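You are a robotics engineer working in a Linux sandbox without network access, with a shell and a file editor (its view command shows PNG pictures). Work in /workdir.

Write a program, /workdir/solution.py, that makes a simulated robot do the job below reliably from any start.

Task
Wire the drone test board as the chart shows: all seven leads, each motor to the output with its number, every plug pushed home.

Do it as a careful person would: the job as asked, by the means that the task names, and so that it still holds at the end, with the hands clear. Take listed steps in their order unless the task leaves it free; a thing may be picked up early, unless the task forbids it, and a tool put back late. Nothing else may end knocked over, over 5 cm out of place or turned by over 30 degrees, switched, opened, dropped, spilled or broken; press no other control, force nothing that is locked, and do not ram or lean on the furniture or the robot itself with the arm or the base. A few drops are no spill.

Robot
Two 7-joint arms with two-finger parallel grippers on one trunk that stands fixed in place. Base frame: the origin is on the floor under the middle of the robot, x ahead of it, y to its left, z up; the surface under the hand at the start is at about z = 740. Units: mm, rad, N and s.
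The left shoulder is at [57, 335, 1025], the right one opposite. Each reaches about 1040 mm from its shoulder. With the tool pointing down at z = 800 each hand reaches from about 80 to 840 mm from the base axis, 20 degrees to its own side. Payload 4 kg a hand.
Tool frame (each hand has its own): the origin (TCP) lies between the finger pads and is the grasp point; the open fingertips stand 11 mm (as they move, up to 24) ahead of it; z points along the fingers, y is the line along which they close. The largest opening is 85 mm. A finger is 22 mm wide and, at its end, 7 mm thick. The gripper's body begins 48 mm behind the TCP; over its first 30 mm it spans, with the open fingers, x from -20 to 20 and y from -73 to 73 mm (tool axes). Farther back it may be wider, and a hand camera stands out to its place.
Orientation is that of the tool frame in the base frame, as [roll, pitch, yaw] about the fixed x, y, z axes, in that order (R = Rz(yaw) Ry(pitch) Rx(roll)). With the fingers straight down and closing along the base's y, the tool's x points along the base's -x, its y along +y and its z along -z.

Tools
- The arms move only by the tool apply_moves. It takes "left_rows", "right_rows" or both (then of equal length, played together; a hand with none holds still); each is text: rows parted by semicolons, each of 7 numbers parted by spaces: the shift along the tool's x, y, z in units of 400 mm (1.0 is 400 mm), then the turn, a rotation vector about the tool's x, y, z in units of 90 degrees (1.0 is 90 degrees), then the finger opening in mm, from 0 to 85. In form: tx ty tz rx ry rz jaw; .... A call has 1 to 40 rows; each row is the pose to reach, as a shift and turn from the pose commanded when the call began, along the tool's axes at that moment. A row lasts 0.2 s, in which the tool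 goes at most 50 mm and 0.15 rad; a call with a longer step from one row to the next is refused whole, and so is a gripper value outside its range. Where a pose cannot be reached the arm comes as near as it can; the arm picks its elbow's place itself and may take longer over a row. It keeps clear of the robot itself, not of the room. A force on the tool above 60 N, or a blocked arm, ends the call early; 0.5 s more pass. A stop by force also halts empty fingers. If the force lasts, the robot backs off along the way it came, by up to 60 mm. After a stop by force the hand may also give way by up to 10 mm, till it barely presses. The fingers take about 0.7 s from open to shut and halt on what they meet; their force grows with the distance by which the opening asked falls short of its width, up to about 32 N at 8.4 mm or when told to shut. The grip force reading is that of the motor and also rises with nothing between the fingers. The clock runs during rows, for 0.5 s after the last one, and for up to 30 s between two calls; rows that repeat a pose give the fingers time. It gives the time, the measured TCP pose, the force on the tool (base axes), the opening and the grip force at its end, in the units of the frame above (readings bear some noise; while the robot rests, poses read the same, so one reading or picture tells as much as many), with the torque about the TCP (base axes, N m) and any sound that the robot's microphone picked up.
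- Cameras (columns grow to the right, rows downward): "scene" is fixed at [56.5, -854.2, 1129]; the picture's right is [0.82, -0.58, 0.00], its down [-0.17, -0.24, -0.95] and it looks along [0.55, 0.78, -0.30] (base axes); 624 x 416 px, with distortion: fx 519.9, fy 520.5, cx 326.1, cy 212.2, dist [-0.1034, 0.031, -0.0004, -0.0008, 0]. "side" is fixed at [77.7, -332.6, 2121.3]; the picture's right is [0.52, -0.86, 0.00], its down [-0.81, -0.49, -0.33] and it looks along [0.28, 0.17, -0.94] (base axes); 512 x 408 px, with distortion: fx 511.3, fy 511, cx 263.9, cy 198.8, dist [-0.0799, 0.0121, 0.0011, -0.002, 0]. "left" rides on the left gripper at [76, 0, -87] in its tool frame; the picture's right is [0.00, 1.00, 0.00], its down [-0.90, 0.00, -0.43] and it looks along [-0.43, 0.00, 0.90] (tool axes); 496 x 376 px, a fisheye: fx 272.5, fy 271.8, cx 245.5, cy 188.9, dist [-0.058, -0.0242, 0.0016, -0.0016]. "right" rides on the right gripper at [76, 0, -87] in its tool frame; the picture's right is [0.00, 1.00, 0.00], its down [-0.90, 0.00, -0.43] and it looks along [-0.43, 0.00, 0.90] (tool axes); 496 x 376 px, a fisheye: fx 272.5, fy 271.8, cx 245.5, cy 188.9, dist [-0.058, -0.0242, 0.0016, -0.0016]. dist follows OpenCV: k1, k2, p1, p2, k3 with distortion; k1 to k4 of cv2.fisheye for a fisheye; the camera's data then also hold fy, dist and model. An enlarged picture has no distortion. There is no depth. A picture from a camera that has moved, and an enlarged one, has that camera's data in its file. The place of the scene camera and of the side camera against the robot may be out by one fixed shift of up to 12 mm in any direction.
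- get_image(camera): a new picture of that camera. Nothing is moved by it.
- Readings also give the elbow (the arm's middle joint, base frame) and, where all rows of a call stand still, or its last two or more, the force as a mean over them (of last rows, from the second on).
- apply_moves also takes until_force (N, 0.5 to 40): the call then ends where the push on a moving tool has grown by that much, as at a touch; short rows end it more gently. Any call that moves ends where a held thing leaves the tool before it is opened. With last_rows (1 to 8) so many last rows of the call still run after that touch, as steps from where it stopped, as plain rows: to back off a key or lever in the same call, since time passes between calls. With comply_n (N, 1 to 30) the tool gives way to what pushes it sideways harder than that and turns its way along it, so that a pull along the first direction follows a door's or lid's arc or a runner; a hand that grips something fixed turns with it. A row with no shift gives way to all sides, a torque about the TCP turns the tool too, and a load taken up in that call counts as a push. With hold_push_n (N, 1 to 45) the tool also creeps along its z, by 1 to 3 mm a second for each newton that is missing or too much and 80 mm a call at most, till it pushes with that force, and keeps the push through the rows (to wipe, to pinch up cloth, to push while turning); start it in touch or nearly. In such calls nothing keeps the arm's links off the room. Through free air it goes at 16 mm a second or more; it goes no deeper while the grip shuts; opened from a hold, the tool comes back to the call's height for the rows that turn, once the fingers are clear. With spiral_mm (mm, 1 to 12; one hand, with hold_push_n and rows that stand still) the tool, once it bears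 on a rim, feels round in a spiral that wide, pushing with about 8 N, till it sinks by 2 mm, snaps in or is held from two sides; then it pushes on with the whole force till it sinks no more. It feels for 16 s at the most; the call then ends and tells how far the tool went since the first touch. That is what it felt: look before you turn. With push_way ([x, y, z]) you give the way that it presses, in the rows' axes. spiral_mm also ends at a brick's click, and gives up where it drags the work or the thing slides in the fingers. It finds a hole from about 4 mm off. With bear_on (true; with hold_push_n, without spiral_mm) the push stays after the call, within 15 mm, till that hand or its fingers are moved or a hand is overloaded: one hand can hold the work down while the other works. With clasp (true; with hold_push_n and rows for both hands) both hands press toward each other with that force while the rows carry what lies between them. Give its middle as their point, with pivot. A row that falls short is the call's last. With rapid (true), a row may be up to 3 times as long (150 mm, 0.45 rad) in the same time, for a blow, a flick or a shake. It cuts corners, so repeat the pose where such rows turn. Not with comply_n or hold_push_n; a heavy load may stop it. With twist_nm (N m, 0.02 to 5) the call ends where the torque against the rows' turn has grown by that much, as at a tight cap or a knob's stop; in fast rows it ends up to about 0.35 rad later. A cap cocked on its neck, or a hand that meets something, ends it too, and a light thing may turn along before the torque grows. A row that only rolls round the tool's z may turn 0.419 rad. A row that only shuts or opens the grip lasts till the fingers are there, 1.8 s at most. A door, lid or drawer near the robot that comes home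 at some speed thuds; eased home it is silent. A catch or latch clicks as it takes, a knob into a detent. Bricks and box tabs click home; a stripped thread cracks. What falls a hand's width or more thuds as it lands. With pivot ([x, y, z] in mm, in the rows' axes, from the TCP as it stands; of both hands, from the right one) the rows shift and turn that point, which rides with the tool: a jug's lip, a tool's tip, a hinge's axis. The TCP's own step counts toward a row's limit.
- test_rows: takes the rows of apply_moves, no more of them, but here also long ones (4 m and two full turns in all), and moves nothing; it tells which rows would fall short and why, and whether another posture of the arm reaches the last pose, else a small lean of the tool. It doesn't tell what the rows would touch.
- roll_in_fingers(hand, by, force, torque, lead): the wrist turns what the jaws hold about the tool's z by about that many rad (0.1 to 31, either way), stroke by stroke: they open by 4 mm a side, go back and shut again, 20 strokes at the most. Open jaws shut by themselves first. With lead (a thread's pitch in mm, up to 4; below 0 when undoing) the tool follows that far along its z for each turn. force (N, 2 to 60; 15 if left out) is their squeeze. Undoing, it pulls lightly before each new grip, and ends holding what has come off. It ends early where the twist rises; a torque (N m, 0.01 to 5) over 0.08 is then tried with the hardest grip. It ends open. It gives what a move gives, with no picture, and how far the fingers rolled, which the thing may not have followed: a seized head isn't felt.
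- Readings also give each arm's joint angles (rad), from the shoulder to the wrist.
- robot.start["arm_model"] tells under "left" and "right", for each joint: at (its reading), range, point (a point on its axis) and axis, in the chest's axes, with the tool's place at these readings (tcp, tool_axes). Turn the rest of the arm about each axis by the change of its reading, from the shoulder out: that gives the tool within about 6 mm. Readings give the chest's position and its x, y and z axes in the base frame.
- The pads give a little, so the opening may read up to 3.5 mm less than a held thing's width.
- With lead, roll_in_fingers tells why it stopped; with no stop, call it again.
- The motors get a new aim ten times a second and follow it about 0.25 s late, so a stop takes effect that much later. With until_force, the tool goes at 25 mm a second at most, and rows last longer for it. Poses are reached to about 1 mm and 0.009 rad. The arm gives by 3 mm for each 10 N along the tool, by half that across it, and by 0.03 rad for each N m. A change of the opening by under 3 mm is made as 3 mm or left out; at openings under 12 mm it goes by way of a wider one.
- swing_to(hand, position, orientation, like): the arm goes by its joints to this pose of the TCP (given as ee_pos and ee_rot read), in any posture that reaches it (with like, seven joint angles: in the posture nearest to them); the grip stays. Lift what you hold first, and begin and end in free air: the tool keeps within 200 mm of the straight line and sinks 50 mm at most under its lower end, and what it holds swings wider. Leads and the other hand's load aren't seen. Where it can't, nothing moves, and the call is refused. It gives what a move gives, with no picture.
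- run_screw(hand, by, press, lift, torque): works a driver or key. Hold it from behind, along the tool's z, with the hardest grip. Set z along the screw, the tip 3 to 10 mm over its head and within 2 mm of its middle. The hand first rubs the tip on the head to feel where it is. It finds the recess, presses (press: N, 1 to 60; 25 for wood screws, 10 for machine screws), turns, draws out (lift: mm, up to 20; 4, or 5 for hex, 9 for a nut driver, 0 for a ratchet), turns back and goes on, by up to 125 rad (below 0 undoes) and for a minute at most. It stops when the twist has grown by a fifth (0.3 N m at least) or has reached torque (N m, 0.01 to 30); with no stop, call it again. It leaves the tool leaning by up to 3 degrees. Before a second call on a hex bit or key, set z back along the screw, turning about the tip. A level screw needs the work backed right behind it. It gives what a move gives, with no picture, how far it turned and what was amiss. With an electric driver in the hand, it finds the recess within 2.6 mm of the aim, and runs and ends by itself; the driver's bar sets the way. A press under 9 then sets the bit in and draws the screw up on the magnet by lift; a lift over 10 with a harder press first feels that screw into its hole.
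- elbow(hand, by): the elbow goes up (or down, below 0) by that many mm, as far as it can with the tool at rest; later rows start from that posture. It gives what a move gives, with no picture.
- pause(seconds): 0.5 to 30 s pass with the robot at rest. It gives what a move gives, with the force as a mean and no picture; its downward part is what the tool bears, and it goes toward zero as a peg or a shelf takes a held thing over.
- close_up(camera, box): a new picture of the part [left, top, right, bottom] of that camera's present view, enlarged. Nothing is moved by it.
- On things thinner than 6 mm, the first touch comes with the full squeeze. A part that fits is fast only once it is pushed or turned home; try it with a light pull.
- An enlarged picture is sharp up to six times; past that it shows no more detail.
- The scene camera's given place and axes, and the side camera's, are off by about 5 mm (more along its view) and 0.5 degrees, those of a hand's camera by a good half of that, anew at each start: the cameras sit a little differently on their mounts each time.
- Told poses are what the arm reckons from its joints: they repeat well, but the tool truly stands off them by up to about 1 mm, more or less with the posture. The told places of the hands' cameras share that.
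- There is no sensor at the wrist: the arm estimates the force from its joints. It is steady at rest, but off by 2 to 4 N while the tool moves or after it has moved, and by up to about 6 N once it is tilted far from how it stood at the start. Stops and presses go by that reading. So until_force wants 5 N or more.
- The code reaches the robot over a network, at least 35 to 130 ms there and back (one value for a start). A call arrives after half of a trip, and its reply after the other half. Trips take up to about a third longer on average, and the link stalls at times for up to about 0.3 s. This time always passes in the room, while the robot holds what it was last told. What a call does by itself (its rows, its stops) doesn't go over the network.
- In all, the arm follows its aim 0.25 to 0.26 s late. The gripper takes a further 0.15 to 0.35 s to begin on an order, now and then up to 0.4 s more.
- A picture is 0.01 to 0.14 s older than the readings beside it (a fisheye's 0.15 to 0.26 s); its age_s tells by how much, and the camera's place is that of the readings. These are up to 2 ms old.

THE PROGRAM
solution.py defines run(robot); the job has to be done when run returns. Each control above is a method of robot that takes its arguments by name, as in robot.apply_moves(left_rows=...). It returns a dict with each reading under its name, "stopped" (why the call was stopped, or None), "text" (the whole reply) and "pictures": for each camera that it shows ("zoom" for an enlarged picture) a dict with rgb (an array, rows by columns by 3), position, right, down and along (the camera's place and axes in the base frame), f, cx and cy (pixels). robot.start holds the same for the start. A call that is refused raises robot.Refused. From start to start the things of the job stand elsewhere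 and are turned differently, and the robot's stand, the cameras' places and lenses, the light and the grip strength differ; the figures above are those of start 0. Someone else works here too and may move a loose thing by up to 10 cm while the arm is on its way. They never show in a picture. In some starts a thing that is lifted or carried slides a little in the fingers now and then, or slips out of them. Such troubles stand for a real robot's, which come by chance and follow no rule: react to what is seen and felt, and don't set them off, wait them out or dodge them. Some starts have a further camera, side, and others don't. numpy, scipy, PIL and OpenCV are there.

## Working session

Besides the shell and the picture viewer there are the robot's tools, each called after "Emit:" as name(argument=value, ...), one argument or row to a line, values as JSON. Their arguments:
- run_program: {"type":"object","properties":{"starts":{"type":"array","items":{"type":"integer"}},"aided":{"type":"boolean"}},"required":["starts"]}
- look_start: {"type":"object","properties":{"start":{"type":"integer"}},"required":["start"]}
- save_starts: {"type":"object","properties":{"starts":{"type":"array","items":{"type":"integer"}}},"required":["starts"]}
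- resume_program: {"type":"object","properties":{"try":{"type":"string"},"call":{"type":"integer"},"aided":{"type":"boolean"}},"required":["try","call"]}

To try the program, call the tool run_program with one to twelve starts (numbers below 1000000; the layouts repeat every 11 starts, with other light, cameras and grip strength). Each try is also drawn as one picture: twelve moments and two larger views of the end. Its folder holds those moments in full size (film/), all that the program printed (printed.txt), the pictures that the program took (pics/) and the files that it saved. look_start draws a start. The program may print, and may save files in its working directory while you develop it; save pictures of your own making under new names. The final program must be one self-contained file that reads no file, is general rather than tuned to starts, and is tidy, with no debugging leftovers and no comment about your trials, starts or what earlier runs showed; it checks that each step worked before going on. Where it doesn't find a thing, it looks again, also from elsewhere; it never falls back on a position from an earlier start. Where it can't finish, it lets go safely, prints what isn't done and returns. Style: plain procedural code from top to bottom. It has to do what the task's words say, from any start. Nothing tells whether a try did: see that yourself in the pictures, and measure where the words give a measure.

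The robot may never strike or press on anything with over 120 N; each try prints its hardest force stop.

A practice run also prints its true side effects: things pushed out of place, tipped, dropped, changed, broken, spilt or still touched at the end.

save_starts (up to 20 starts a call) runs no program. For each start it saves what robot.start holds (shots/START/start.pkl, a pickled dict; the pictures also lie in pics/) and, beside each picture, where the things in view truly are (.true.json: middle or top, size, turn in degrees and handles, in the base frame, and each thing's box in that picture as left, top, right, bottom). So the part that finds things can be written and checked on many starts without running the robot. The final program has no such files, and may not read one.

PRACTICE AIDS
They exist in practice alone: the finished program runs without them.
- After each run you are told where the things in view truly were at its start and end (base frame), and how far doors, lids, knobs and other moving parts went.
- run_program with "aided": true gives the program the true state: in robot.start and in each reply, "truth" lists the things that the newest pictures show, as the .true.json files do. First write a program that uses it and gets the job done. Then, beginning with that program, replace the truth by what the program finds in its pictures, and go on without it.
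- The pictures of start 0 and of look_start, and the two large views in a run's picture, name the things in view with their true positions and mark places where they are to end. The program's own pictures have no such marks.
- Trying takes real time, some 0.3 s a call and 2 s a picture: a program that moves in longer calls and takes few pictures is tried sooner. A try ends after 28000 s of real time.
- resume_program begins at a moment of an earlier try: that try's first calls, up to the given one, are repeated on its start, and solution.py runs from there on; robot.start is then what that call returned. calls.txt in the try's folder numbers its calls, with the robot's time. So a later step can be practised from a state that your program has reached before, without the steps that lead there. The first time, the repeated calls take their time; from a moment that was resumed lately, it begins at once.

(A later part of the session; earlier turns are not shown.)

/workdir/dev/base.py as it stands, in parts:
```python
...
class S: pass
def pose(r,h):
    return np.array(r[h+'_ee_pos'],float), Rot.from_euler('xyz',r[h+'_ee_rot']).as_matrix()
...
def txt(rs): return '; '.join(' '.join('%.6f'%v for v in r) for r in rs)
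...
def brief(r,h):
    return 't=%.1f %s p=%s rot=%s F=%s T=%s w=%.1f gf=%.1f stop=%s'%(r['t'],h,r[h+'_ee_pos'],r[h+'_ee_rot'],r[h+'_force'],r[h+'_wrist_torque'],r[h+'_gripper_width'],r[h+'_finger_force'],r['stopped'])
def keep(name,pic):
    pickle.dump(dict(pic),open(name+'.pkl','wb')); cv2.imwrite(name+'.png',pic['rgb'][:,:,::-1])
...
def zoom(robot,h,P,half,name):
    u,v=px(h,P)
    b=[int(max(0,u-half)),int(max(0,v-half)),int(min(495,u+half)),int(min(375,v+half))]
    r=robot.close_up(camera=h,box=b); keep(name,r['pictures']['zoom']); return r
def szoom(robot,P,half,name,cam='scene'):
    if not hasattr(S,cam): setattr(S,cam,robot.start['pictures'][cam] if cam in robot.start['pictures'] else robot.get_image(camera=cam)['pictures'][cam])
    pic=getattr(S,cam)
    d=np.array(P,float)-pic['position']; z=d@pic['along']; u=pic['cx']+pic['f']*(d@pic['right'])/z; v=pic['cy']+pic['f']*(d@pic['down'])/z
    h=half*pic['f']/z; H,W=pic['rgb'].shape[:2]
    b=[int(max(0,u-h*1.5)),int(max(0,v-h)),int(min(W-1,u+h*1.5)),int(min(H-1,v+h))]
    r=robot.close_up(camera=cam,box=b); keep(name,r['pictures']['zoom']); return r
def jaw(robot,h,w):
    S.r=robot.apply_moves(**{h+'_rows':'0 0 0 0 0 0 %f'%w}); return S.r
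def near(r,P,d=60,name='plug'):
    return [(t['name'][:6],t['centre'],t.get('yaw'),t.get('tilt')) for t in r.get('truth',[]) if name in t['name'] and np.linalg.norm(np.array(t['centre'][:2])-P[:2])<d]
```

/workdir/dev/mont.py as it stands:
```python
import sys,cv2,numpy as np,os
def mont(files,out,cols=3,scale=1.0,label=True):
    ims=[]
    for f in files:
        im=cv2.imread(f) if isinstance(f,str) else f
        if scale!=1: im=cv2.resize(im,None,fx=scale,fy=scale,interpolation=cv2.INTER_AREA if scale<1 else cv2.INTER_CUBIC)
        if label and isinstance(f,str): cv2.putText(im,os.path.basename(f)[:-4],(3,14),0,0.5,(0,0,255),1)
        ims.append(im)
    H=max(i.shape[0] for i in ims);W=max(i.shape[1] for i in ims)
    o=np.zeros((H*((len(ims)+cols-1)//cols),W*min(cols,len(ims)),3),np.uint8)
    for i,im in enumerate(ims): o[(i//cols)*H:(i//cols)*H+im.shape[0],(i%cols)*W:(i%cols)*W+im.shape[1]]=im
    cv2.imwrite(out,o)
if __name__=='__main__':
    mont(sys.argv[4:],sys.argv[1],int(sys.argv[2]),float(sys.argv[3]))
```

View /workdir/v/t1.png

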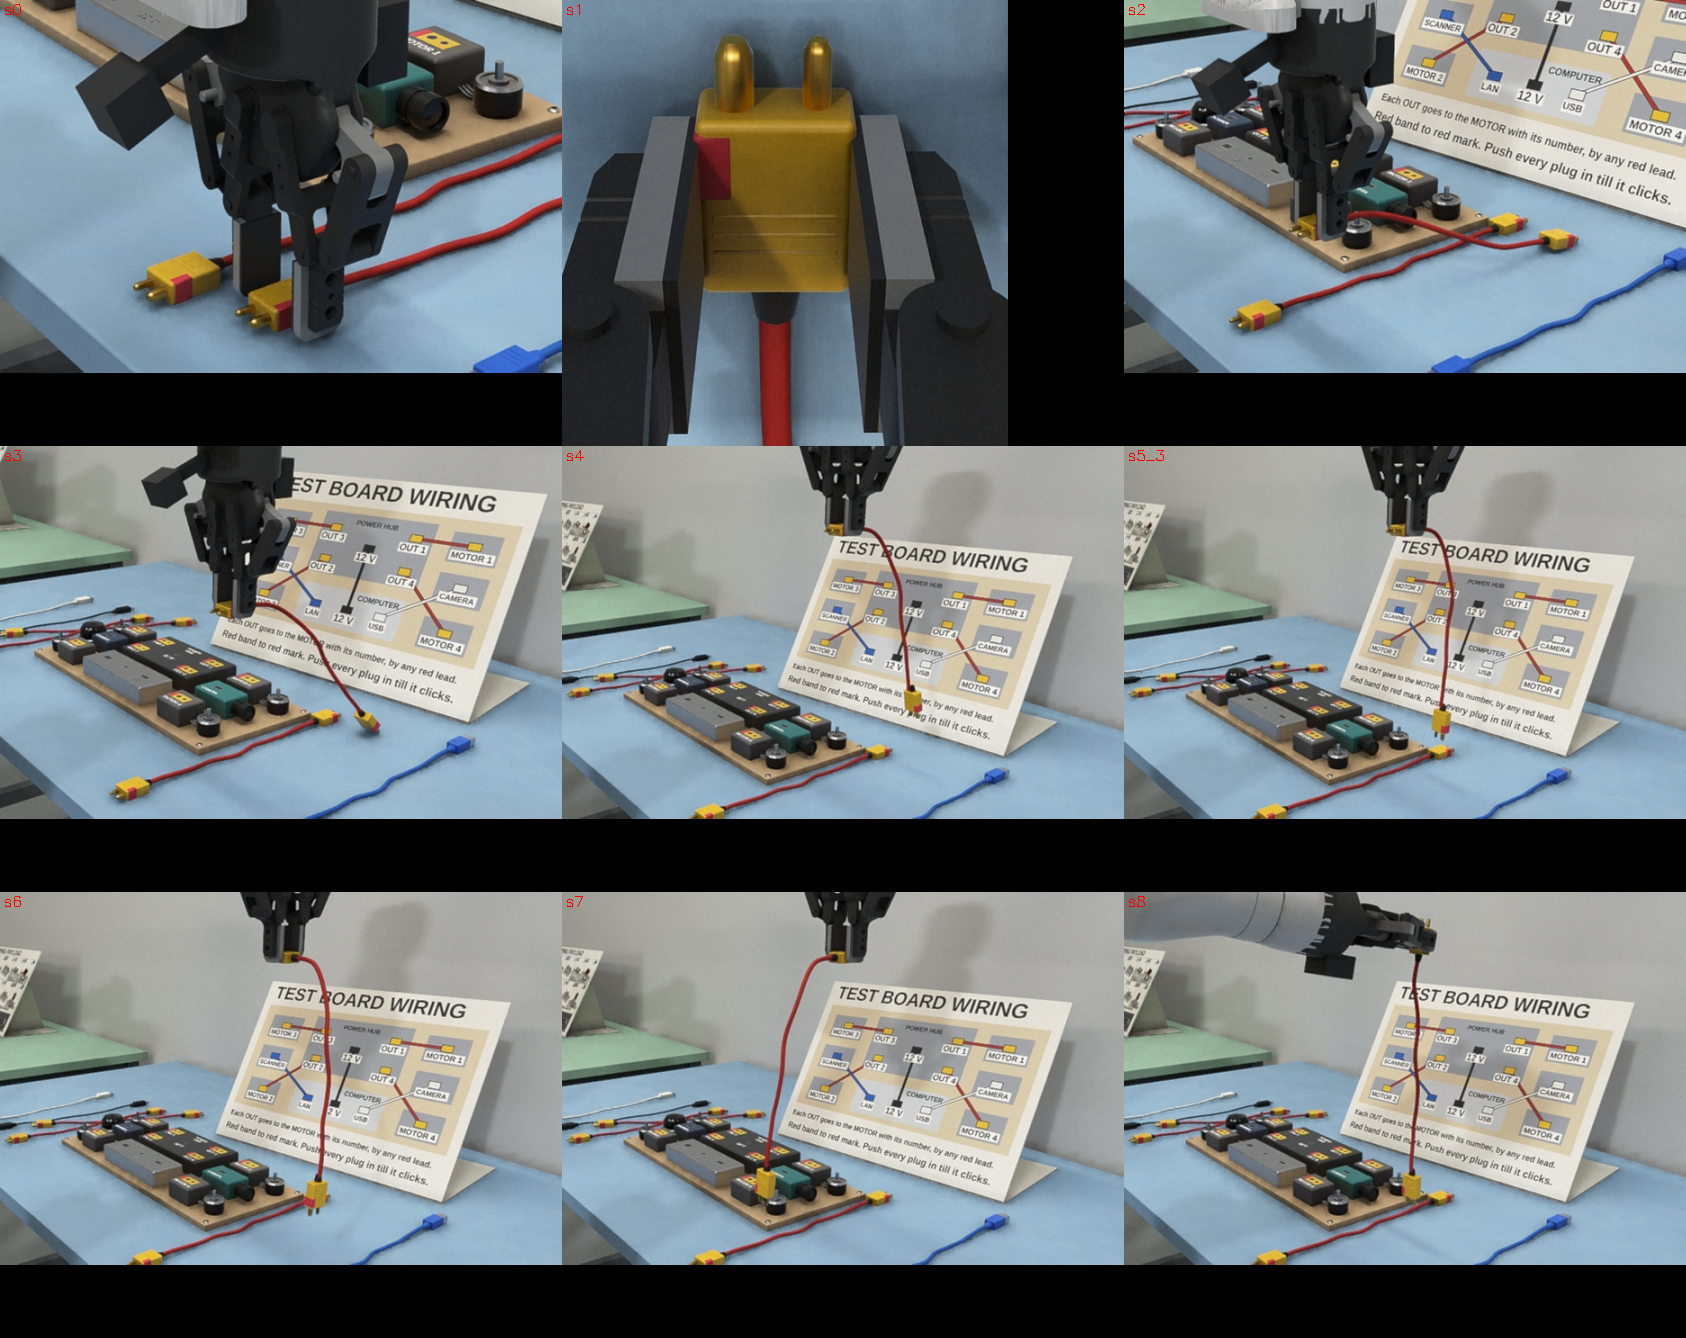

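```bash
cd /workdir; cat > dev/kin.py <<'EOF'
import numpy as np,pickle
from scipy.spatial.transform import Rotation as Rot
d=pickle.load(open('/workdir/shots/0/start.pkl','rb')); AM=d['arm_model']; CH=np.array(d['chest position'])
def rot(ax,a):
    K=np.array([[0,-ax[2],ax[1]],[ax[2],0,-ax[0]],[-ax[1],ax[0],0]]); return np.eye(3)+np.sin(a)*K+(1-np.cos(a))*K@K
def Rx(a): return rot([1,0,0],a)
def Ry(a): return rot([0,1,0],a)
def Rz(a): return rot([0,0,1],a)
def fk(h,q):
    m=AM[h]; R=np.eye(3); t=np.zeros(3); P=[];A=[]
    for i in range(7):
        ax=np.array(m['axis'][i]); ax/=np.linalg.norm(ax); p=np.array(m['point'][i])
        P.append(R@p+t+CH); A.append(R@ax)
        r=rot(ax,q[i]-m['at'][i]); t=t+R@(p-r@p); R=R@r
    return R@np.array(m['tcp'])+t+CH, R@np.array(m['tool_axes']).T, np.array(P), np.array(A)
def elbow_for(h,p,R,sw):
    s=np.array([60,335 if h=='left' else -335,1025.]); w=p-309.5*R[:,2]; L=np.linalg.norm(w-s); n=(w-s)/L
    a=(420.8**2-314.3**2+L*L)/(2*L)
    if abs(a)>420.8: return None
    up=np.array([0,0,1.])-n*n[2]; up/=np.linalg.norm(up); out=np.cross(up,n)*(1 if h=='left' else -1)
    return s+a*n+np.sqrt(420.8**2-a*a)*(up*np.cos(sw)+out*np.sin(sw))
def ik(h,p,R,sw,q0=None):
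    p=np.array(p,float); e=elbow_for(h,p,R,sw)
    if e is None: return None
    q=np.array(AM[h]['at'] if q0 is None else q0,float)
    for it in range(200):
        p1,R1,P,A=fk(h,q)
        J=np.vstack([np.cross(A,p1-P).T,300*A.T,0.05*np.c_[np.cross(A[:3],P[3]-P[:3]).T,np.zeros((3,4))]])
        err=np.r_[p-p1,300*Rot.from_matrix(R@R1.T).as_rotvec(),0.05*(e-P[3])]
        dq=np.linalg.solve(J.T@J+20*np.eye(7),J.T@err); dq*=min(1,0.3/np.abs(dq).max()); q+=dq
        if np.abs(dq).max()<1e-4: break
    if q[5]<0: q[4]+=np.pi;q[5]*=-1;q[6]+=np.pi
    return (q+np.pi)%(2*np.pi)-np.pi
def flip(q):
    q=q.copy(); q[4]+=np.pi;q[5]*=-1;q[6]+=np.pi; return (q+np.pi)%(2*np.pi)-np.pi
D=np.diag([-1.,1,-1]); rad=np.radians
if __name__=='__main__':
    np.set_printoptions(precision=2,suppress=True,linewidth=150)
    phi=rad(32)
    def show(name,h,p,R):
        print(name,h,p,' | '.join('%d: %s'%(s,(lambda q:'--' if q is None else np.array2string(flip(q)[3:]))(ik(h,p,R,rad(s)))) for s in (30,55,80)))
    for h,sg in (('left',1),('right',-1)):
        for y in (260,0,-350):
            show('taker',h,[480,y,830],Rz(-sg*rad(90))@D@Ry(-phi))
            for psi in (60,90):
                show('holdG%d'%psi,h,[550,y,1070],Ry(-rad(psi))@Rz(-sg*rad(90))@D@Ry(-phi))
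            show('holdR',h,[480,y+sg*70,1085],Rz(-sg*rad(90))@D)
        for p in ([645,-107,810],[540,-52,810],[645,75,810],[540,250,810]) if h=='left' else ([645,-180,810],[540,-180,810],[645,0,810],[540,-350,810]):
            show('ins',h,p,D@Ry(-phi))
        for p in ([420,sg*200,765],[420,sg*420,765],[780,sg*300,765]):
            show('pick',h,p,D)
EOF
python3 dev/kin.py
```

```text
taker left [480, 260, 830] 30: [ 1.88  3.06 -0.67  1.76] | 55: [ 1.88 -2.58 -0.76  1.17] | 80: [ 1.87 -2.15 -1.04  0.8 ]
holdG60 left [550, 260, 1070] 30: [ 2.23  1.4  -0.35 -2.51] | 55: [ 2.23 -0.89 -0.1  -0.13] | 80: [ 2.23 -1.36 -0.51  0.43]
holdG90 left [550, 260, 1070] 30: [ 2.49  0.84 -1.13 -1.31] | 55: [ 2.48  0.58 -0.85 -0.91] | 80: [ 2.48  0.13 -0.71 -0.32]
holdR left [480, 330, 1085] 30: [ 1.41 -2.75 -1.52  1.2 ] | 55: [ 1.4  -2.45 -1.68  0.92] | 80: [ 1.4  -2.21 -1.91  0.68]
taker left [480, 0, 830] 30: [ 1.81  3.12 -0.4   1.2 ] | 55: [ 1.8  -2.26 -0.57  0.43] | 80: [ 1.8  -1.84 -0.91  0.15]
holdG60 left [550, 0, 1070] 30: [ 2.14 -0.7  -0.56 -0.9 ] | 55: [ 2.14 -0.92 -0.88 -0.47] | 80: [ 2.14 -0.95 -1.24 -0.19]
holdG90 left [550, 0, 1070] 30: [ 2.38 -0.13 -1.45 -1.05] | 55: [ 2.37 -0.14 -1.52 -0.62] | 80: [ 2.37 -0.13 -1.59 -0.19]
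holdR left [480, 70, 1085] 30: [ 1.14 -2.73 -1.6   0.71] | 55: [ 1.14 -2.4  -1.74  0.48] | 80: [ 1.14 -2.1  -1.94  0.3 ]
taker left [480, -350, 830] 30: [ 0.85 -2.96 -0.75  0.64] | 55: [ 0.84 -2.38 -0.84  0.38] | 80: [ 0.84 -1.9  -1.01  0.23]
holdG60 left [550, -350, 1070] 30: [ 1.2  -1.35 -0.75 -0.33] | 55: [ 1.2  -1.08 -1.02 -0.21] | 80: [ 1.19 -0.81 -1.26 -0.03]
holdG90 left [550, -350, 1070] 30: [ 1.39 -0.61 -1.15 -0.7 ] | 55: [ 1.38 -0.4  -1.31 -0.4 ] | 80: [ 1.38 -0.15 -1.4  -0.09]
holdR left [480, -280, 1085] 30: -- | 55: -- | 80: --
ins left [645, -107, 810] 30: [ 1.19 -1.89 -0.92 -1.55] | 55: [ 1.18 -1.52 -1.19 -1.59] | 80: [ 1.18 -1.19 -1.47 -1.54]
ins left [540, -52, 810] 30: [ 1.66 -1.68 -0.9  -1.96] | 55: [ 1.65 -1.44 -1.27 -1.96] | 80: [ 1.65 -1.2  -1.62 -1.87]
ins left [645, 75, 810] 30: [ 1.67 -1.61 -0.73 -1.73] | 55: [ 1.66 -1.38 -1.1  -1.7 ] | 80: [ 1.66 -1.17 -1.45 -1.6 ]
ins left [540, 250, 810] 30: [ 2.24 -1.1  -0.67 -2.11] | 55: [ 2.23 -1.17 -1.07 -1.89] | 80: [ 2.23 -1.15 -1.47 -1.72]
pick left [420, 200, 765] 30: [ 2.05 -2.22 -0.66 -1.21] | 55: [ 2.05 -1.9  -1.02 -1.48] | 80: [ 2.04 -1.72 -1.42 -1.6 ]
pick left [420, 420, 765] 30: [ 2.09 -2.2  -0.64 -0.65] | 55: [ 2.08 -1.89 -1.02 -0.92] | 80: [ 2.08 -1.72 -1.42 -1.03]
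pick left [780, 300, 765] 30: [ 0.37 -2.67 -1.44 -0.14] | 55: [ 0.36 -2.22 -1.5  -0.21] | 80: [ 0.35 -1.78 -1.58 -0.25]
taker right [480, 260, 830] 30: [ 1.22 -2.96 -0.57  0.69] | 55: [ 1.21 -2.28 -0.71  0.27] | 80: [ 1.21 -1.82 -0.96  0.09]
holdG60 right [550, 260, 1070] 30: [ 1.53 -1.18 -0.75 -0.53] | 55: [ 1.52 -1.02 -1.06 -0.34] | 80: [ 1.52 -0.82 -1.34 -0.12]
holdG90 right [550, 260, 1070] 30: [ 1.71 -0.51 -1.27 -0.82] | 55: [ 1.7  -0.35 -1.43 -0.48] | 80: [ 1.7  -0.15 -1.53 -0.12]
holdR right [480, 190, 1085] 30: -- | 55: -- | 80: --
taker right [480, 0, 830] 30: [ 1.81  3.12 -0.4   1.2 ] | 55: [ 1.8  -2.26 -0.57  0.43] | 80: [ 1.8  -1.84 -0.91  0.15]
holdG60 right [550, 0, 1070] 30: [ 2.14 -0.7  -0.56 -0.9 ] | 55: [ 2.14 -0.92 -0.88 -0.47] | 80: [ 2.14 -0.95 -1.24 -0.19]
holdG90 right [550, 0, 1070] 30: [ 2.38 -0.13 -1.45 -1.05] | 55: [ 2.37 -0.14 -1.52 -0.62] | 80: [ 2.37 -0.13 -1.6  -0.19]
holdR right [480, -70, 1085] 30: [ 1.14 -2.73 -1.6   0.71] | 55: [ 1.14 -2.4  -1.74  0.48] | 80: [ 1.14 -2.1  -1.94  0.3 ]
taker right [480, -350, 830] 30: [ 1.79  3.11 -0.83  1.89] | 55: [ 1.78 -2.64 -0.91  1.4 ] | 80: [ 1.78 -2.24 -1.16  1.05]
holdG60 right [550, -350, 1070] 30: [ 2.17  1.92 -0.54 -2.84] | 55: [ 2.11  2.76 -0.2   2.66] | 80: [ 2.11 -1.99 -0.4   1.19]
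holdG90 right [550, -350, 1070] 30: [ 2.34  1.23 -1.03 -1.59] | 55: [ 2.34  1.1  -0.63 -1.34] | 80: [ 2.34  0.48 -0.31 -0.63]
holdR right [480, -420, 1085] 30: [ 1.37 -2.75 -1.53  1.42] | 55: [ 1.37 -2.45 -1.69  1.14] | 80: [ 1.37 -2.19 -1.92  0.91]
ins right [645, -180, 810] 30: [ 1.83 -1.46 -0.64 -1.74] | 55: [ 1.83 -1.32 -1.02 -1.65] | 80: [ 1.83 -1.16 -1.39 -1.53]
ins right [540, -180, 810] 30: [ 2.16 -1.24 -0.74 -2.13] | 55: [ 2.15 -1.24 -1.14 -1.97] | 80: [ 2.15 -1.17 -1.54 -1.83]
ins right [645, 0, 810] 30: [ 1.51 -1.73 -0.81 -1.67] | 55: [ 1.5  -1.44 -1.14 -1.68] | 80: [ 1.5  -1.18 -1.47 -1.6 ]
ins right [540, -350, 810] 30: [ 2.26 -0.94 -0.54 -1.99] | 55: [ 2.26 -1.12 -0.92 -1.67] | 80: [ 2.26 -1.14 -1.31 -1.48]
pick right [420, -200, 765] 30: [ 2.05 -2.22 -0.66 -1.21] | 55: [ 2.04 -1.9  -1.02 -1.48] | 80: [ 2.04 -1.72 -1.42 -1.6 ]
pick right [420, -420, 765] 30: [ 2.09 -2.2  -0.64 -0.65] | 55: [ 2.08 -1.89 -1.02 -0.92] | 80: [ 2.08 -1.72 -1.42 -1.03]
pick right [780, -300, 765] 30: [ 0.36 -2.67 -1.45 -0.14] | 55: [ 0.36 -2.22 -1.5  -0.21] | 80: [ 0.35 -1.78 -1.58 -0.25]
```

```bash
cd /workdir; cat > dev/base2.py <<'EOF'
def rot(ax,a): return Rot.from_rotvec(np.array(ax,float)*a).as_matrix()
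def Rx(a): return rot([1,0,0],a)
def Ry(a): return rot([0,1,0],a)
def Rz(a): return rot([0,0,1],a)
D=np.diag([-1.,1,-1]); rad=np.radians; PHI=rad(32)
JAW={'left':85,'right':85}; SG={'left':1,'right':-1}
def mv(robot,step=35,rstep=0.13,hold=0,opts={},**tg):
    seg={}; n=1
    for h,(p1,R1) in tg.items():
        p0,R0=pose(S.r,h); d=R0.T@(np.array(p1,float)-p0); rv=Rot.from_matrix(R0.T@R1).as_rotvec(); seg[h]=(d,rv)
        n=max(n,int(np.ceil(max(np.linalg.norm(d)/step,np.linalg.norm(rv)/rstep))))
    S.r=robot.apply_moves(**{h+'_rows':txt([np.r_[d*min(i,n)/n/400,rv*min(i,n)/n/(np.pi/2),JAW[h]] for i in range(1,n+1+hold)]) for h,(d,rv) in seg.items()},**opts)
    for h,(p1,R1) in tg.items():
        p0,R0=pose(S.r,h); e=np.linalg.norm(p0-p1); er=np.linalg.norm(Rot.from_matrix(R0.T@R1).as_rotvec())
        print('mv t=%.1f %s %s err %.1f %.3f q=%s elb=%s F=%s w=%.1f'%(S.r['t'],h[0],np.round(p0),e,er,np.round(S.r[h+'_joint angles'],1),S.r[h+'_elbow'],S.r[h+'_force'],S.r[h+'_gripper_width']))
    extra(S.r)
    return S.r
def extra(r):
    for l in r['text'].split('\n'):
        if not l.startswith(('t:','left_','right_','chest','left joints allow','right joints allow')): print('   >>',l)
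def grip(robot,h,w):
    JAW[h]=w; r=jaw(robot,h,w); print('grip',h,r[h+'_gripper_width'],r[h+'_finger_force']); extra(r); return r
def tool_for(o,Rp,phi=PHI):
    R=Rp@Ry(-phi); return np.array(o,float)-19*Rp[:,2]-13*R[:,2],R
def hanging(robot,h,name):
    r=robot.pause(seconds=2.5); r=robot.get_image(camera='side'); T=[t for t in r['truth'] if 'plug' in t['name'] and 770<t['centre'][2]<900]
    r=robot.get_image(camera=h); keep(name,r['pictures'][h]); T+=[t for t in r['truth'] if 'plug' in t['name'] and 770<t['centre'][2]<900]
    T.sort(key=lambda t:t['centre'][0]); print(T[0]); return np.array(T[0]['centre'])
EOF
cat dev/base.py dev/base2.py > solution.py; python3 - <<'EOF' >> solution.py
import sys; sys.path.insert(0,'dev')
from kin import *
print('LIKE=',{h:list(map(float,np.round(flip(ik(h,[450,s*280,950],D,rad(60))),2))) for h,s in (('left',1),('right',-1))})
EOF
cat >> solution.py <<'EOF'
def run(robot):
    S.r=robot.start
    for h in ('left','right'):
        S.r=robot.swing_to(hand=h,position=[450,SG[h]*280,950],orientation=[np.pi,0,np.pi],like=LIKE[h]); print(S.r['t'],S.r[h+'_joint angles'],LIKE[h],S.r[h+'_elbow']); extra(S.r)
    A,B='right','left'
    JAW[A]=38
    mv(robot,**{A:([440,-327,800],D)}); mv(robot,**{A:([440,-327,765],D)}); grip(robot,A,0)
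    mv(robot,**{A:([520,-327,950],D)}); mv(robot,**{A:([520,-327,1080],D)})
    RB=Rz(-SG[B]*rad(90))@D; RA=Rz(-SG[A]*rad(90))@D
    JAW[B]=60
    p,R=tool_for([460,0,805],RB)
    mv(robot,**{A:([460,SG[A]*70,1080],RA),B:(p-70*R[:,2]+[0,SG[B]*30,-30],R)})
    c=hanging(robot,B,'h1'); szoom(robot,[460,0,950],220,'s1')
    p,R=tool_for(c-[0,0,13],RB)
    mv(robot,**{B:(p-30*R[:,2],R)}); mv(robot,**{B:(p,R)},step=15); grip(robot,B,0)
    zoom(robot,B,c,55,'h2'); szoom(robot,[460,0,950],220,'s2')
    pa,_=pose(S.r,A)
    mv(robot,**{A:(pa+[60,0,-60],RA)})
    grip(robot,A,60)
    mv(robot,**{A:(pa+[0,SG[A]*200,0],RA)})
    szoom(robot,[460,0,950],220,'s3')
    mv(robot,**{B:tool_for([550,0,1040],Ry(-rad(70))@RB)})
    p,R=tool_for([460,0,805],RA)
    mv(robot,**{A:(p-70*R[:,2]+[0,SG[A]*30,-30],R)})
    c=hanging(robot,A,'h3'); szoom(robot,[460,0,950],220,'s4')
    p,R=tool_for(c-[0,0,13],RA)
    mv(robot,**{A:(p-30*R[:,2],R)}); mv(robot,**{A:(p,R)},step=15); grip(robot,A,0)
    zoom(robot,A,c,55,'h4'); szoom(robot,[460,0,950],220,'s5')
    mv(robot,**{B:tool_for(c+[30,SG[B]*165,60],D)})
    szoom(robot,[460,0,950],220,'s6')
    mv(robot,**{A:tool_for(c+[30,0,20],D)})
    szoom(robot,[460,0,950],220,'s7')
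    mv(robot,right=tool_for([657,-179.6,830],D),left=tool_for([657,-179.6+165,850],D))
    mv(robot,right=tool_for([657,-179.6,795],D))
    szoom(robot,[640,-120,830],100,'s8'); zoom(robot,'right',[657,-179.6,790],60,'h5')
EOF
```

```text
(no output)
```

Emit:
run_program(
  starts=[0],
  aided=true,
)

```text
start 0: the program ran to its end; ended at 70 s after 40 calls; force stops 0; side effects: ib power four a is still touched; ib power four b is still touched; picture: runs/005_start0/film.png
truly, at the start (base frame, mm): red power lead middle [605.0, 208.0, 745.0]; yellow power plug middle [461.0, 210.0, 745.0], turned -92.0 degrees; yellow power plug middle [749.0, 210.0, 746.0], turned -89.0 degrees; red power lead middle [558.0, -275.0, 743.0]; yellow power plug middle [414.0, -281.0, 745.0], turned -88.0 degrees; yellow power plug middle [702.0, -269.0, 745.0], turned -88.0 degrees; red power lead middle [666.0, 209.0, 743.0]; yellow power plug middle [533.0, 262.0, 745.0], turned -111.0 degrees; yellow power plug middle [799.0, 154.0, 745.0], turned -112.0 degrees; red power lead middle [583.0, -324.0, 743.0]; yellow power plug middle [439.0, -327.0, 745.0], turned -89.0 degrees; yellow power plug middle [727.0, -322.0, 745.0], turned -89.0 degrees; black barrel lead middle [611.0, 283.0, 743.0]; black barrel plug middle [467.0, 290.0, 745.0], turned -92.0 degrees; black barrel plug middle [755.0, 277.0, 745.0], turned -92.0 degrees; blue network lead middle [625.0, -417.0, 744.0]
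truly, at the end (base frame, mm): red power lead middle [605.0, 208.0, 745.0]; yellow power plug middle [461.0, 210.0, 745.0], turned -92.0 degrees; yellow power plug middle [749.0, 210.0, 746.0], turned -89.0 degrees; red power lead middle [558.0, -275.0, 743.0]; yellow power plug middle [414.0, -281.0, 745.0], turned -88.0 degrees; yellow power plug middle [702.0, -269.0, 745.0], turned -88.0 degrees; red power lead middle [666.0, 209.0, 743.0]; yellow power plug middle [533.0, 262.0, 745.0], turned -111.0 degrees; yellow power plug middle [799.0, 154.0, 745.0], turned -112.0 degrees; red power lead middle [669.0, -104.0, 895.0]; yellow power plug middle [656.0, -180.0, 807.0], turned -179.0 degrees; yellow power plug middle [658.0, -14.0, 861.0], turned 89.0 degrees; black barrel lead middle [611.0, 283.0, 743.0]; black barrel plug middle [467.0, 290.0, 745.0], turned -92.0 degrees; black barrel plug middle [755.0, 277.0, 745.0], turned -92.0 degrees; blue network lead middle [625.0, -417.0, 744.0]
.7 -0.6] elb=[276.0, -517.1, 1333.9] F=[-1.2, 0.3, -0.8] w=21.3
mv t=34.0 r [ 460.  -70. 1079.] err 0.8 0.006 q=[-0.1  0.8 -1.6  1.2 -2.3 -1.8  0.3] elb=[366.0, -360.2, 1313.0] F=[-0.2, -0.3, -0.8] w=21.3
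mv t=34.0 l [459.  74. 864.] err 1.2 0.007 q=[-0.5  1.4 -1.7  1.9 -1.9 -1.1  0.2] elb=[411.0, 546.9, 1108.0] F=[-0.8, -0.5, 0.5] w=60.5
{'name': 'yellow power plug', 'centre': [449.0, 35.0, 827.0], 'size': [21.0, 11.0, 46.0], 'yaw': 2.0, 'tilt': 4, 'foot_top_z': [803.0, 850.0]}
mv t=38.1 l [449.  58. 870.] err 0.7 0.008 q=[-0.5  1.4 -1.7  1.9 -1.9 -1.   0.1] elb=[416.0, 534.0, 1120.9] F=[-0.6, -0.6, -0.1] w=60.5
mv t=39.3 l [449.  41. 844.] err 0.7 0.006 q=[-0.4  1.4 -1.6  1.9 -1.8 -1.   0.1] elb=[427.0, 520.0, 1103.1] F=[-0.1, 0.3, -0.4] w=60.5
grip left 20.7 31.5
mv t=42.2 r [ 520.  -69. 1019.] err 0.9 0.006 q=[-0.   1.  -1.5  1.2 -2.2 -1.7  0.4] elb=[399.0, -353.9, 1272.9] F=[-1.1, 0.9, -0.5] w=20.7
grip right 59.9 0.0
   >> heard: thud
mv t=45.5 r [ 459. -270. 1079.] err 0.9 0.003 q=[-0.7  0.8 -1.8  1.5 -2.3 -1.8  0.6] elb=[290.0, -524.9, 1317.9] F=[-0.3, -0.6, -0.2] w=59.9
mv t=48.3 l [ 522.    7. 1050.] err 0.4 0.003 q=[-0.3  1.  -1.6  2.3 -0.6 -1.3 -0.5] elb=[399.1, 439.0, 1249.9] F=[-2.4, -0.6, -1.7] w=21.3
mv t=50.7 r [460. -73. 865.] err 1.1 0.004 q=[-0.5  1.3 -1.6  1.9 -2.  -0.9  0.3] elb=[397.1, -543.9, 1159.0] F=[1.2, -0.5, 0.6] w=59.9
{'name': 'yellow power plug', 'centre': [453.0, -37.0, 830.0], 'size': [21.0, 11.0, 46.0], 'yaw': -131.0, 'tilt': 7, 'foot_top_z': [806.0, 853.0]}
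mv t=54.7 r [453. -60. 872.] err 0.5 0.002 q=[-0.5  1.2 -1.6  1.9 -2.  -0.9  0.2] elb=[400.1, -532.0, 1170.0] F=[1.9, -0.3, 0.3] w=59.9
mv t=55.9 r [452. -44. 847.] err 0.7 0.003 q=[-0.5  1.3 -1.5  1.9 -1.9 -0.8  0.2] elb=[413.8, -516.1, 1157.1] F=[2.7, -0.1, -0.3] w=59.9
grip right 11.2 31.8
mv t=61.2 l [476. 127. 919.] err 1.3 0.006 q=[-0.2  1.1 -1.7  2.1 -1.5 -1.6 -2. ] elb=[423.9, 418.9, 1216.1] F=[-1.3, 0.5, -0.5] w=21.3
mv t=65.0 r [476. -37. 880.] err 0.5 0.007 q=[ 0.2  0.7 -1.   2.  -1.7 -1.  -2.1] elb=[334.9, -281.8, 1339.9] F=[-0.2, 0.5, -2.0] w=11.2
mv t=67.7 r [ 651. -179.  860.] err 0.6 0.004 q=[-0.2  0.9 -0.9  1.8 -1.6 -0.8 -1.6] elb=[367.1, -406.8, 1302.1] F=[1.1, 1.3, -0.8] w=11.2
mv t=67.7 l [651. -14. 880.] err 1.0 0.004 q=[ 0.1  1.3 -1.5  1.4 -1.3 -1.5 -1.5] elb=[462.1, 298.8, 1145.1] F=[-1.7, -0.2, -1.2] w=21.3
mv t=69.5 r [ 650. -180.  826.] err 1.1 0.003 q=[-0.2  0.9 -0.9  1.8 -1.5 -0.8 -1.6] elb=[384.1, -404.9, 1283.2] F=[1.4, 1.2, 0.1] w=11.2
```

```bash
cd /workdir; R=runs/005_start0; head -5 $R/printed.txt; python3 dev/mont.py v/t1.png 3 0.85 $R/{s1,s2,s3,s4,s5,s6,s7,s8,h2}.png
```

```text
13.1 [-0.723, 0.815, -1.504, 1.799, -2.307, -1.363, -0.97] [-0.72, 0.86, -1.55, 1.8, -2.27, -1.41, -1.01] [278.9, 538.1, 1317.8]
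24.1 [-0.723, 0.815, -1.504, 1.798, -2.307, -1.365, -0.97] [-0.72, 0.86, -1.55, 1.8, -2.27, -1.41, -1.01] [279.0, -538.0, 1318.2]
mv t=25.6 r [ 439. -327.  800.] err 0.8 0.005 q=[-0.7  1.  -1.3  2.  -2.  -1.1 -1.1] elb=[314.1, -578.0, 1250.9] F=[0.8, 0.1, 2.1] w=38.4
mv t=26.4 r [ 440. -327.  765.] err 0.4 0.005 q=[-0.7  1.1 -1.2  2.1 -1.9 -1.  -1.2] elb=[332.0, -575.0, 1233.1] F=[0.1, 0.7, 1.5] w=38.4
grip right 21.3 31.9
```

View /workdir/v/t1.png

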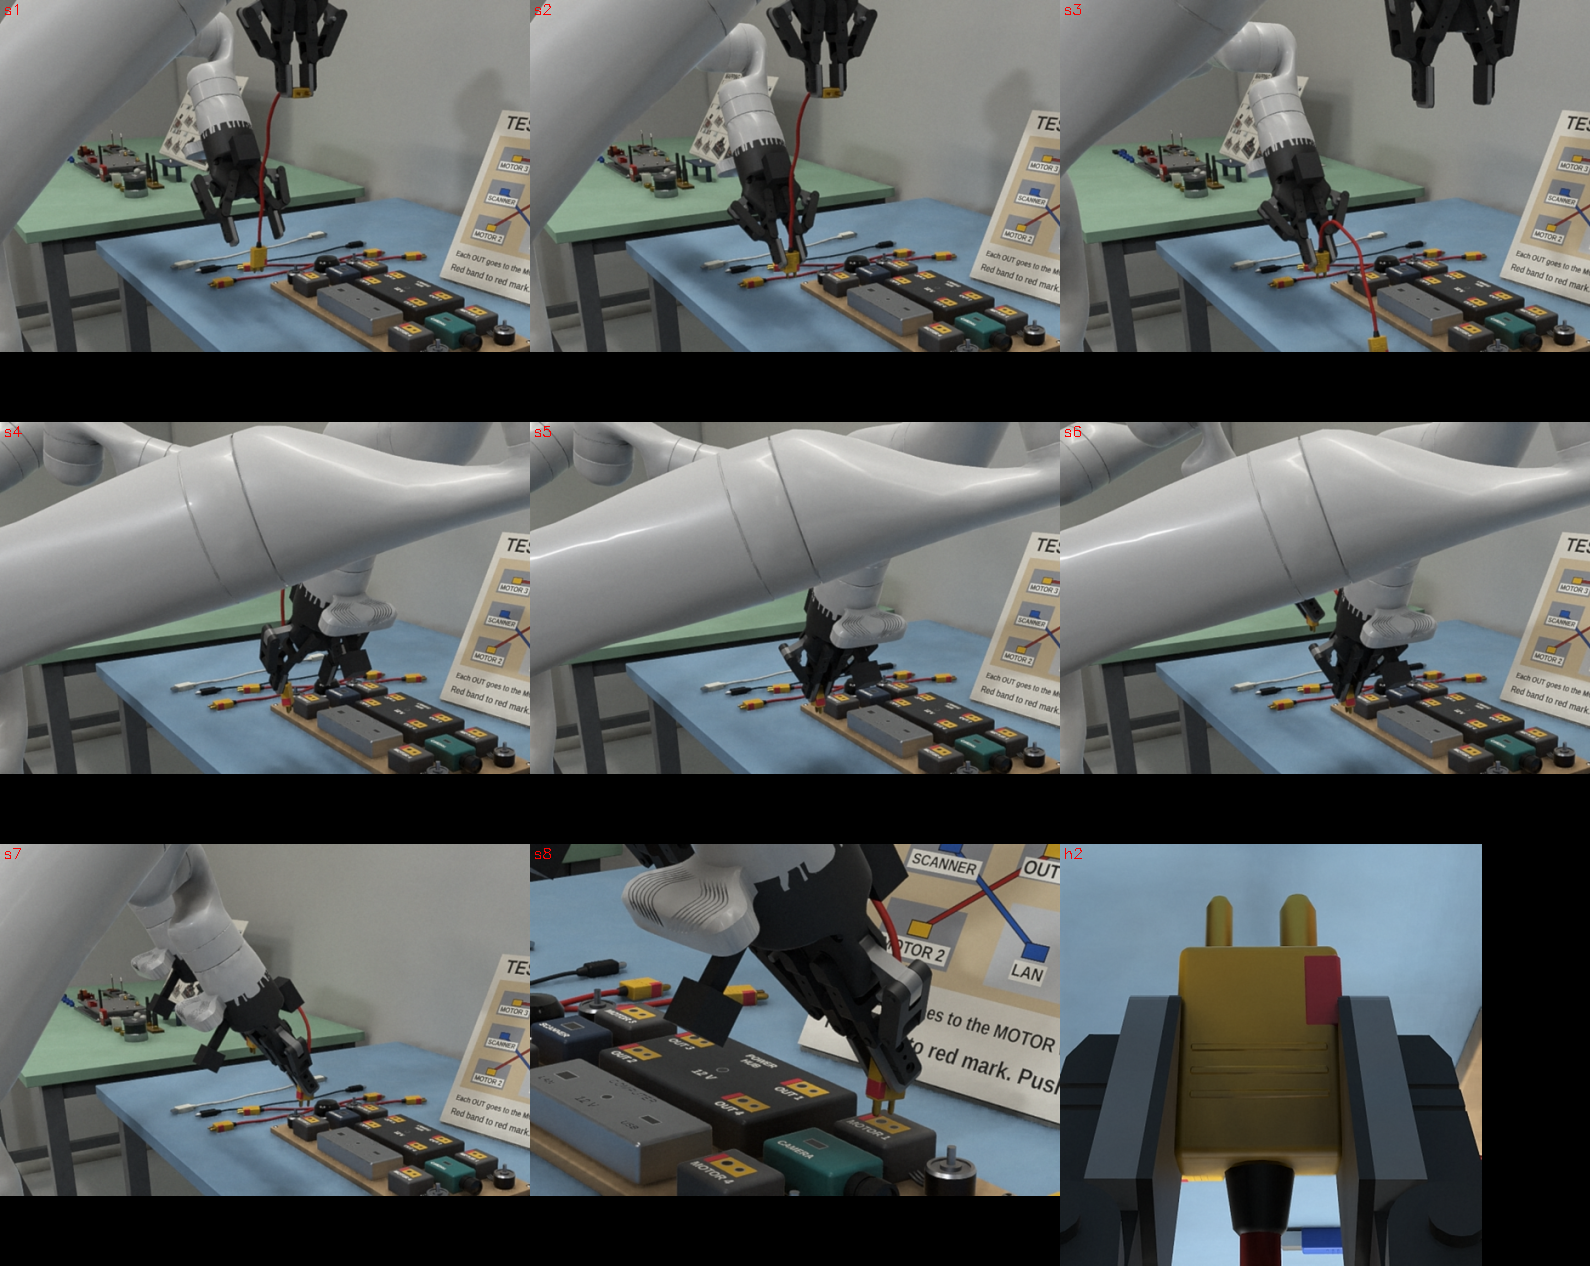

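```bash
cd /workdir; cat > dev/dims.py <<'EOF'
import pickle,cv2,numpy as np
from mont import mont
def rect(p,c,yaw,z,hw,hl,s):
    a,b=np.meshgrid(np.arange(-hw*s,hw*s+1)/s,np.arange(-hl*s,hl*s+1)/s)
    P=np.stack([c[0]+b*np.cos(yaw)-a*np.sin(yaw),c[1]+b*np.sin(yaw)+a*np.cos(yaw),np.full_like(a,z)],-1)-p['position']
    w=P@p['along']; u=p['cx']+p['f']*(P@p['right'])/w; v=p['cy']+p['f']*(P@p['down'])/w
    im=cv2.remap(p['rgb'],u.astype(np.float32),v.astype(np.float32),cv2.INTER_CUBIC)[:,:,::-1].copy()
    for k in range(-hl,hl+1):
        y=int((k+hl)*s); cv2.line(im,(0,y),(12 if k%5==0 else 5,y),(0,0,255),1)
        if k%5==0: cv2.putText(im,str(k),(14,y+4),0,0.4,(0,0,255),1)
    for k in range(-hw,hw+1):
        x=int((k+hw)*s); cv2.line(im,(x,0),(x,12 if k%5==0 else 5),(0,0,255),1)
    return im
def ctr(p,uv,z):
    d=p['along']+p['right']*(uv[0]-p['cx'])/p['f']+p['down']*(uv[1]-p['cy'])/p['f']; return p['position']+d*(z-p['position'][2])/d[2]
ims=[]
for n,uv,yaw,zt,zm in (('near_red',(234,228),2,751,745.5),('near_blue',(222,220),3,752,746),('near_black',(246,262),-2,751,745.5),('near_white',(220,190),7,749,744.5)):
    p=pickle.load(open(f'runs/003_start0/{n}.pkl','rb')); c=ctr(p,uv,zt); print(n,c,p['position'],p['f'])
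    ims.append(rect(p,c,np.radians(yaw),zt,13,30,15))
mont(ims,'v/t1.png',4)
EOF
python3 dev/dims.py
```

```text
near_red [ 411.05462885 -282.75909525  751.        ] [ 408.9 -281.2  932.9] 1564.7
near_blue [ 476.5919513  -428.45473185  752.        ] [ 475.5 -425.7  934.6] 1564.7
near_black [467.66996505 289.51162842 751.        ] [462.3 290.8 935.3] 1564.7
near_white [442.60449911 337.89969217 749.        ] [447.2 342.  934.4] 1564.7
```

View /workdir/v/t1.png

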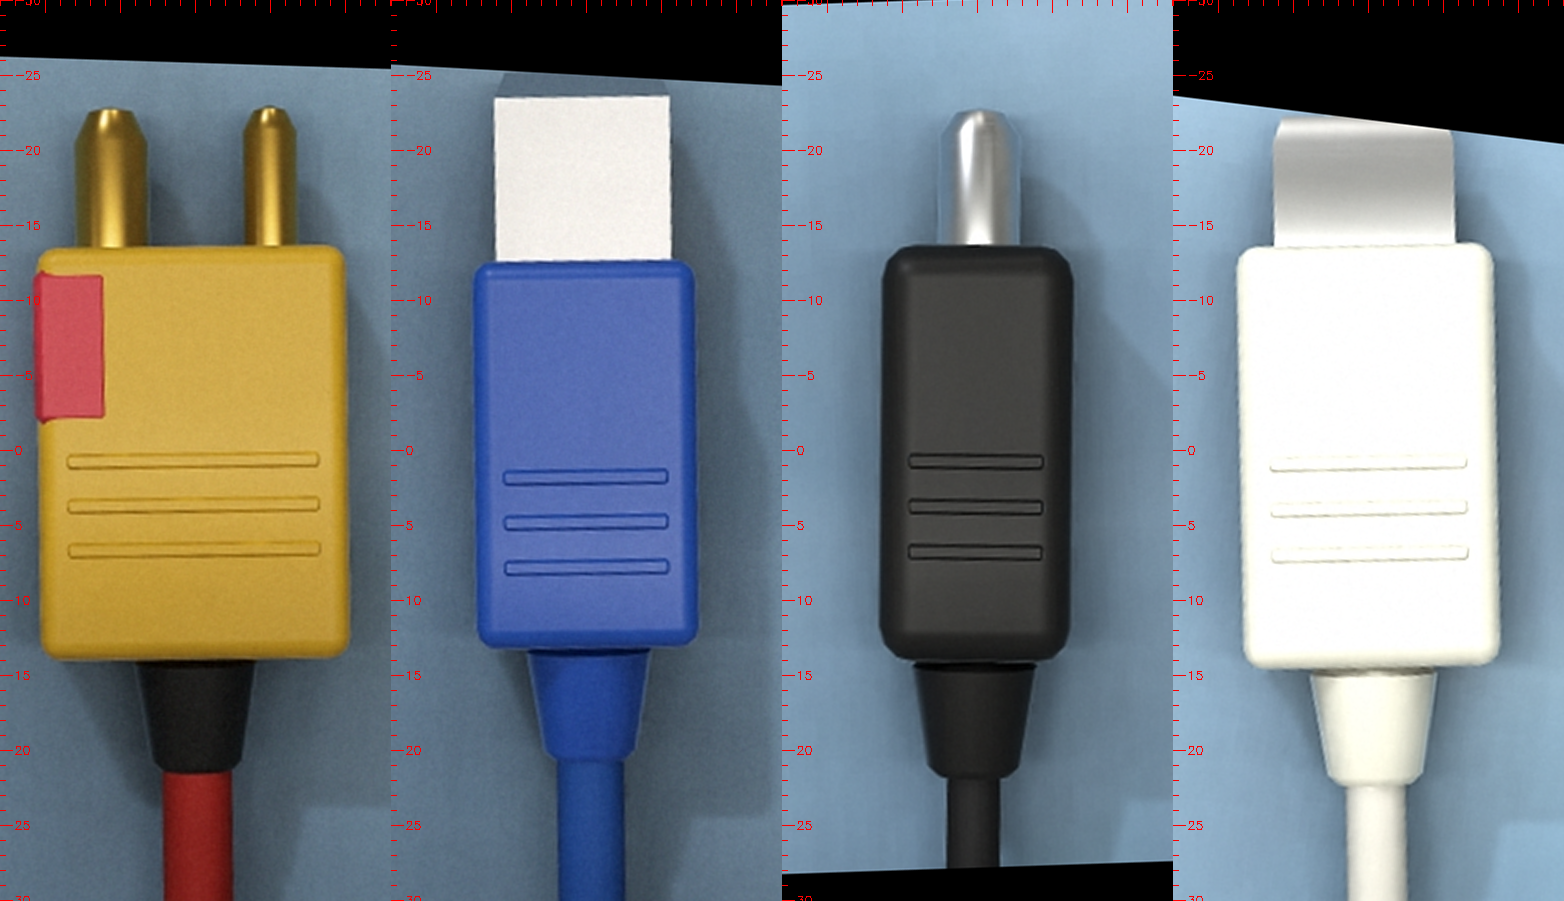

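```bash
cd /workdir; cat > dev/like.py <<'EOF'
LIKE=dict(left=[-0.72,0.86,-1.55,1.8,-2.27,-1.41,-1.01],right=[-0.72,0.86,-1.55,1.8,-2.27,-1.41,-1.01])
def show(r,h,tag=''):
    print(tag,brief(r,h)[:170]); extra(r)
def push(robot,h,way,n,**kw):
    p,R=pose(S.r,h)
    S.r=robot.apply_moves(**{h+'_rows':txt([[0,0,0,0,0,0,JAW[h]]]*n)},push_way=list(map(float,R.T@np.array(way))),**kw); return S.r
EOF
cat dev/base.py dev/base2.py dev/like.py > solution.py
cat >> solution.py <<'EOF'
def run(robot):
    S.r=robot.start
    for h in ('left','right'):
        S.r=robot.swing_to(hand=h,position=[450,SG[h]*280,950],orientation=[np.pi,0,np.pi],like=LIKE[h])
    A,B='right','left'
    JAW[A]=38
    mv(robot,**{A:([440,-327,800],D)}); mv(robot,**{A:([440,-327,765],D)}); grip(robot,A,0)
    mv(robot,**{A:([520,-327,950],D)}); mv(robot,**{A:([520,-327,1080],D)})
    RB=Rz(-SG[B]*rad(90))@D; RA=Rz(-SG[A]*rad(90))@D
    JAW[B]=60
    p,R=tool_for([450,20,815],RB)
    mv(robot,**{A:([450,SG[A]*70,1080],RA),B:(p-70*R[:,2],R)})
    c=hanging(robot,B,'h1')
    p,R=tool_for(c-[0,0,13],RB)
    mv(robot,**{B:(p-30*R[:,2],R)}); mv(robot,**{B:(p,R)},step=15); grip(robot,B,0)
    mv(robot,**{A:([450,SG[A]*150,980],RA),B:tool_for([490,30,930],Ry(-rad(50))@RB)})
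    mv(robot,**{A:([450,SG[A]*130,890],RA),B:tool_for([530,10,1085],Ry(-rad(105))@RB)})
    szoom(robot,[460,0,950],200,'s1','side')
    grip(robot,A,60)
    p,R=tool_for([450,0,815],RA)
    mv(robot,**{A:([450,SG[A]*170,930],RA)})
    mv(robot,**{A:(p-90*R[:,2],R)})
    for i in range(3): c=hanging(robot,A,'h3')
    p,R=tool_for(c-[0,0,13],RA)
    mv(robot,**{A:(p-30*R[:,2],R)}); mv(robot,**{A:(p,R)},step=15); grip(robot,A,0)
    zoom(robot,A,c,55,'h4')
    mv(robot,**{B:tool_for(c+[30,SG[B]*165,60],D)})
    mv(robot,**{A:tool_for(c+[30,0,20],D)})
    szoom(robot,[460,0,950],220,'s7','side')
    so=np.array([657,-178.5,776])
    mv(robot,right=tool_for(so+[0,0,50],D),left=tool_for(so+[0,165,70],D))
    mv(robot,right=tool_for(so+[0,0,15],D))
    szoom(robot,[640,-120,830],100,'s8'); zoom(robot,'right',so+[0,0,15],60,'h5')
    h='right'
    r=mv(robot,step=2,opts=dict(until_force=6),right=tool_for(so+[0,0,-2],D)); show(r,h)
    zoom(robot,'right',so+[0,0,15],60,'h6')
    r=push(robot,h,[0,0,-1],3,hold_push_n=25,spiral_mm=4); show(r,h)
    zoom(robot,'right',so+[0,0,15],60,'h7'); r=szoom(robot,so+[0,0,20],50,'s9'); print(near(r,so))
EOF
```

```text
(no output)
```

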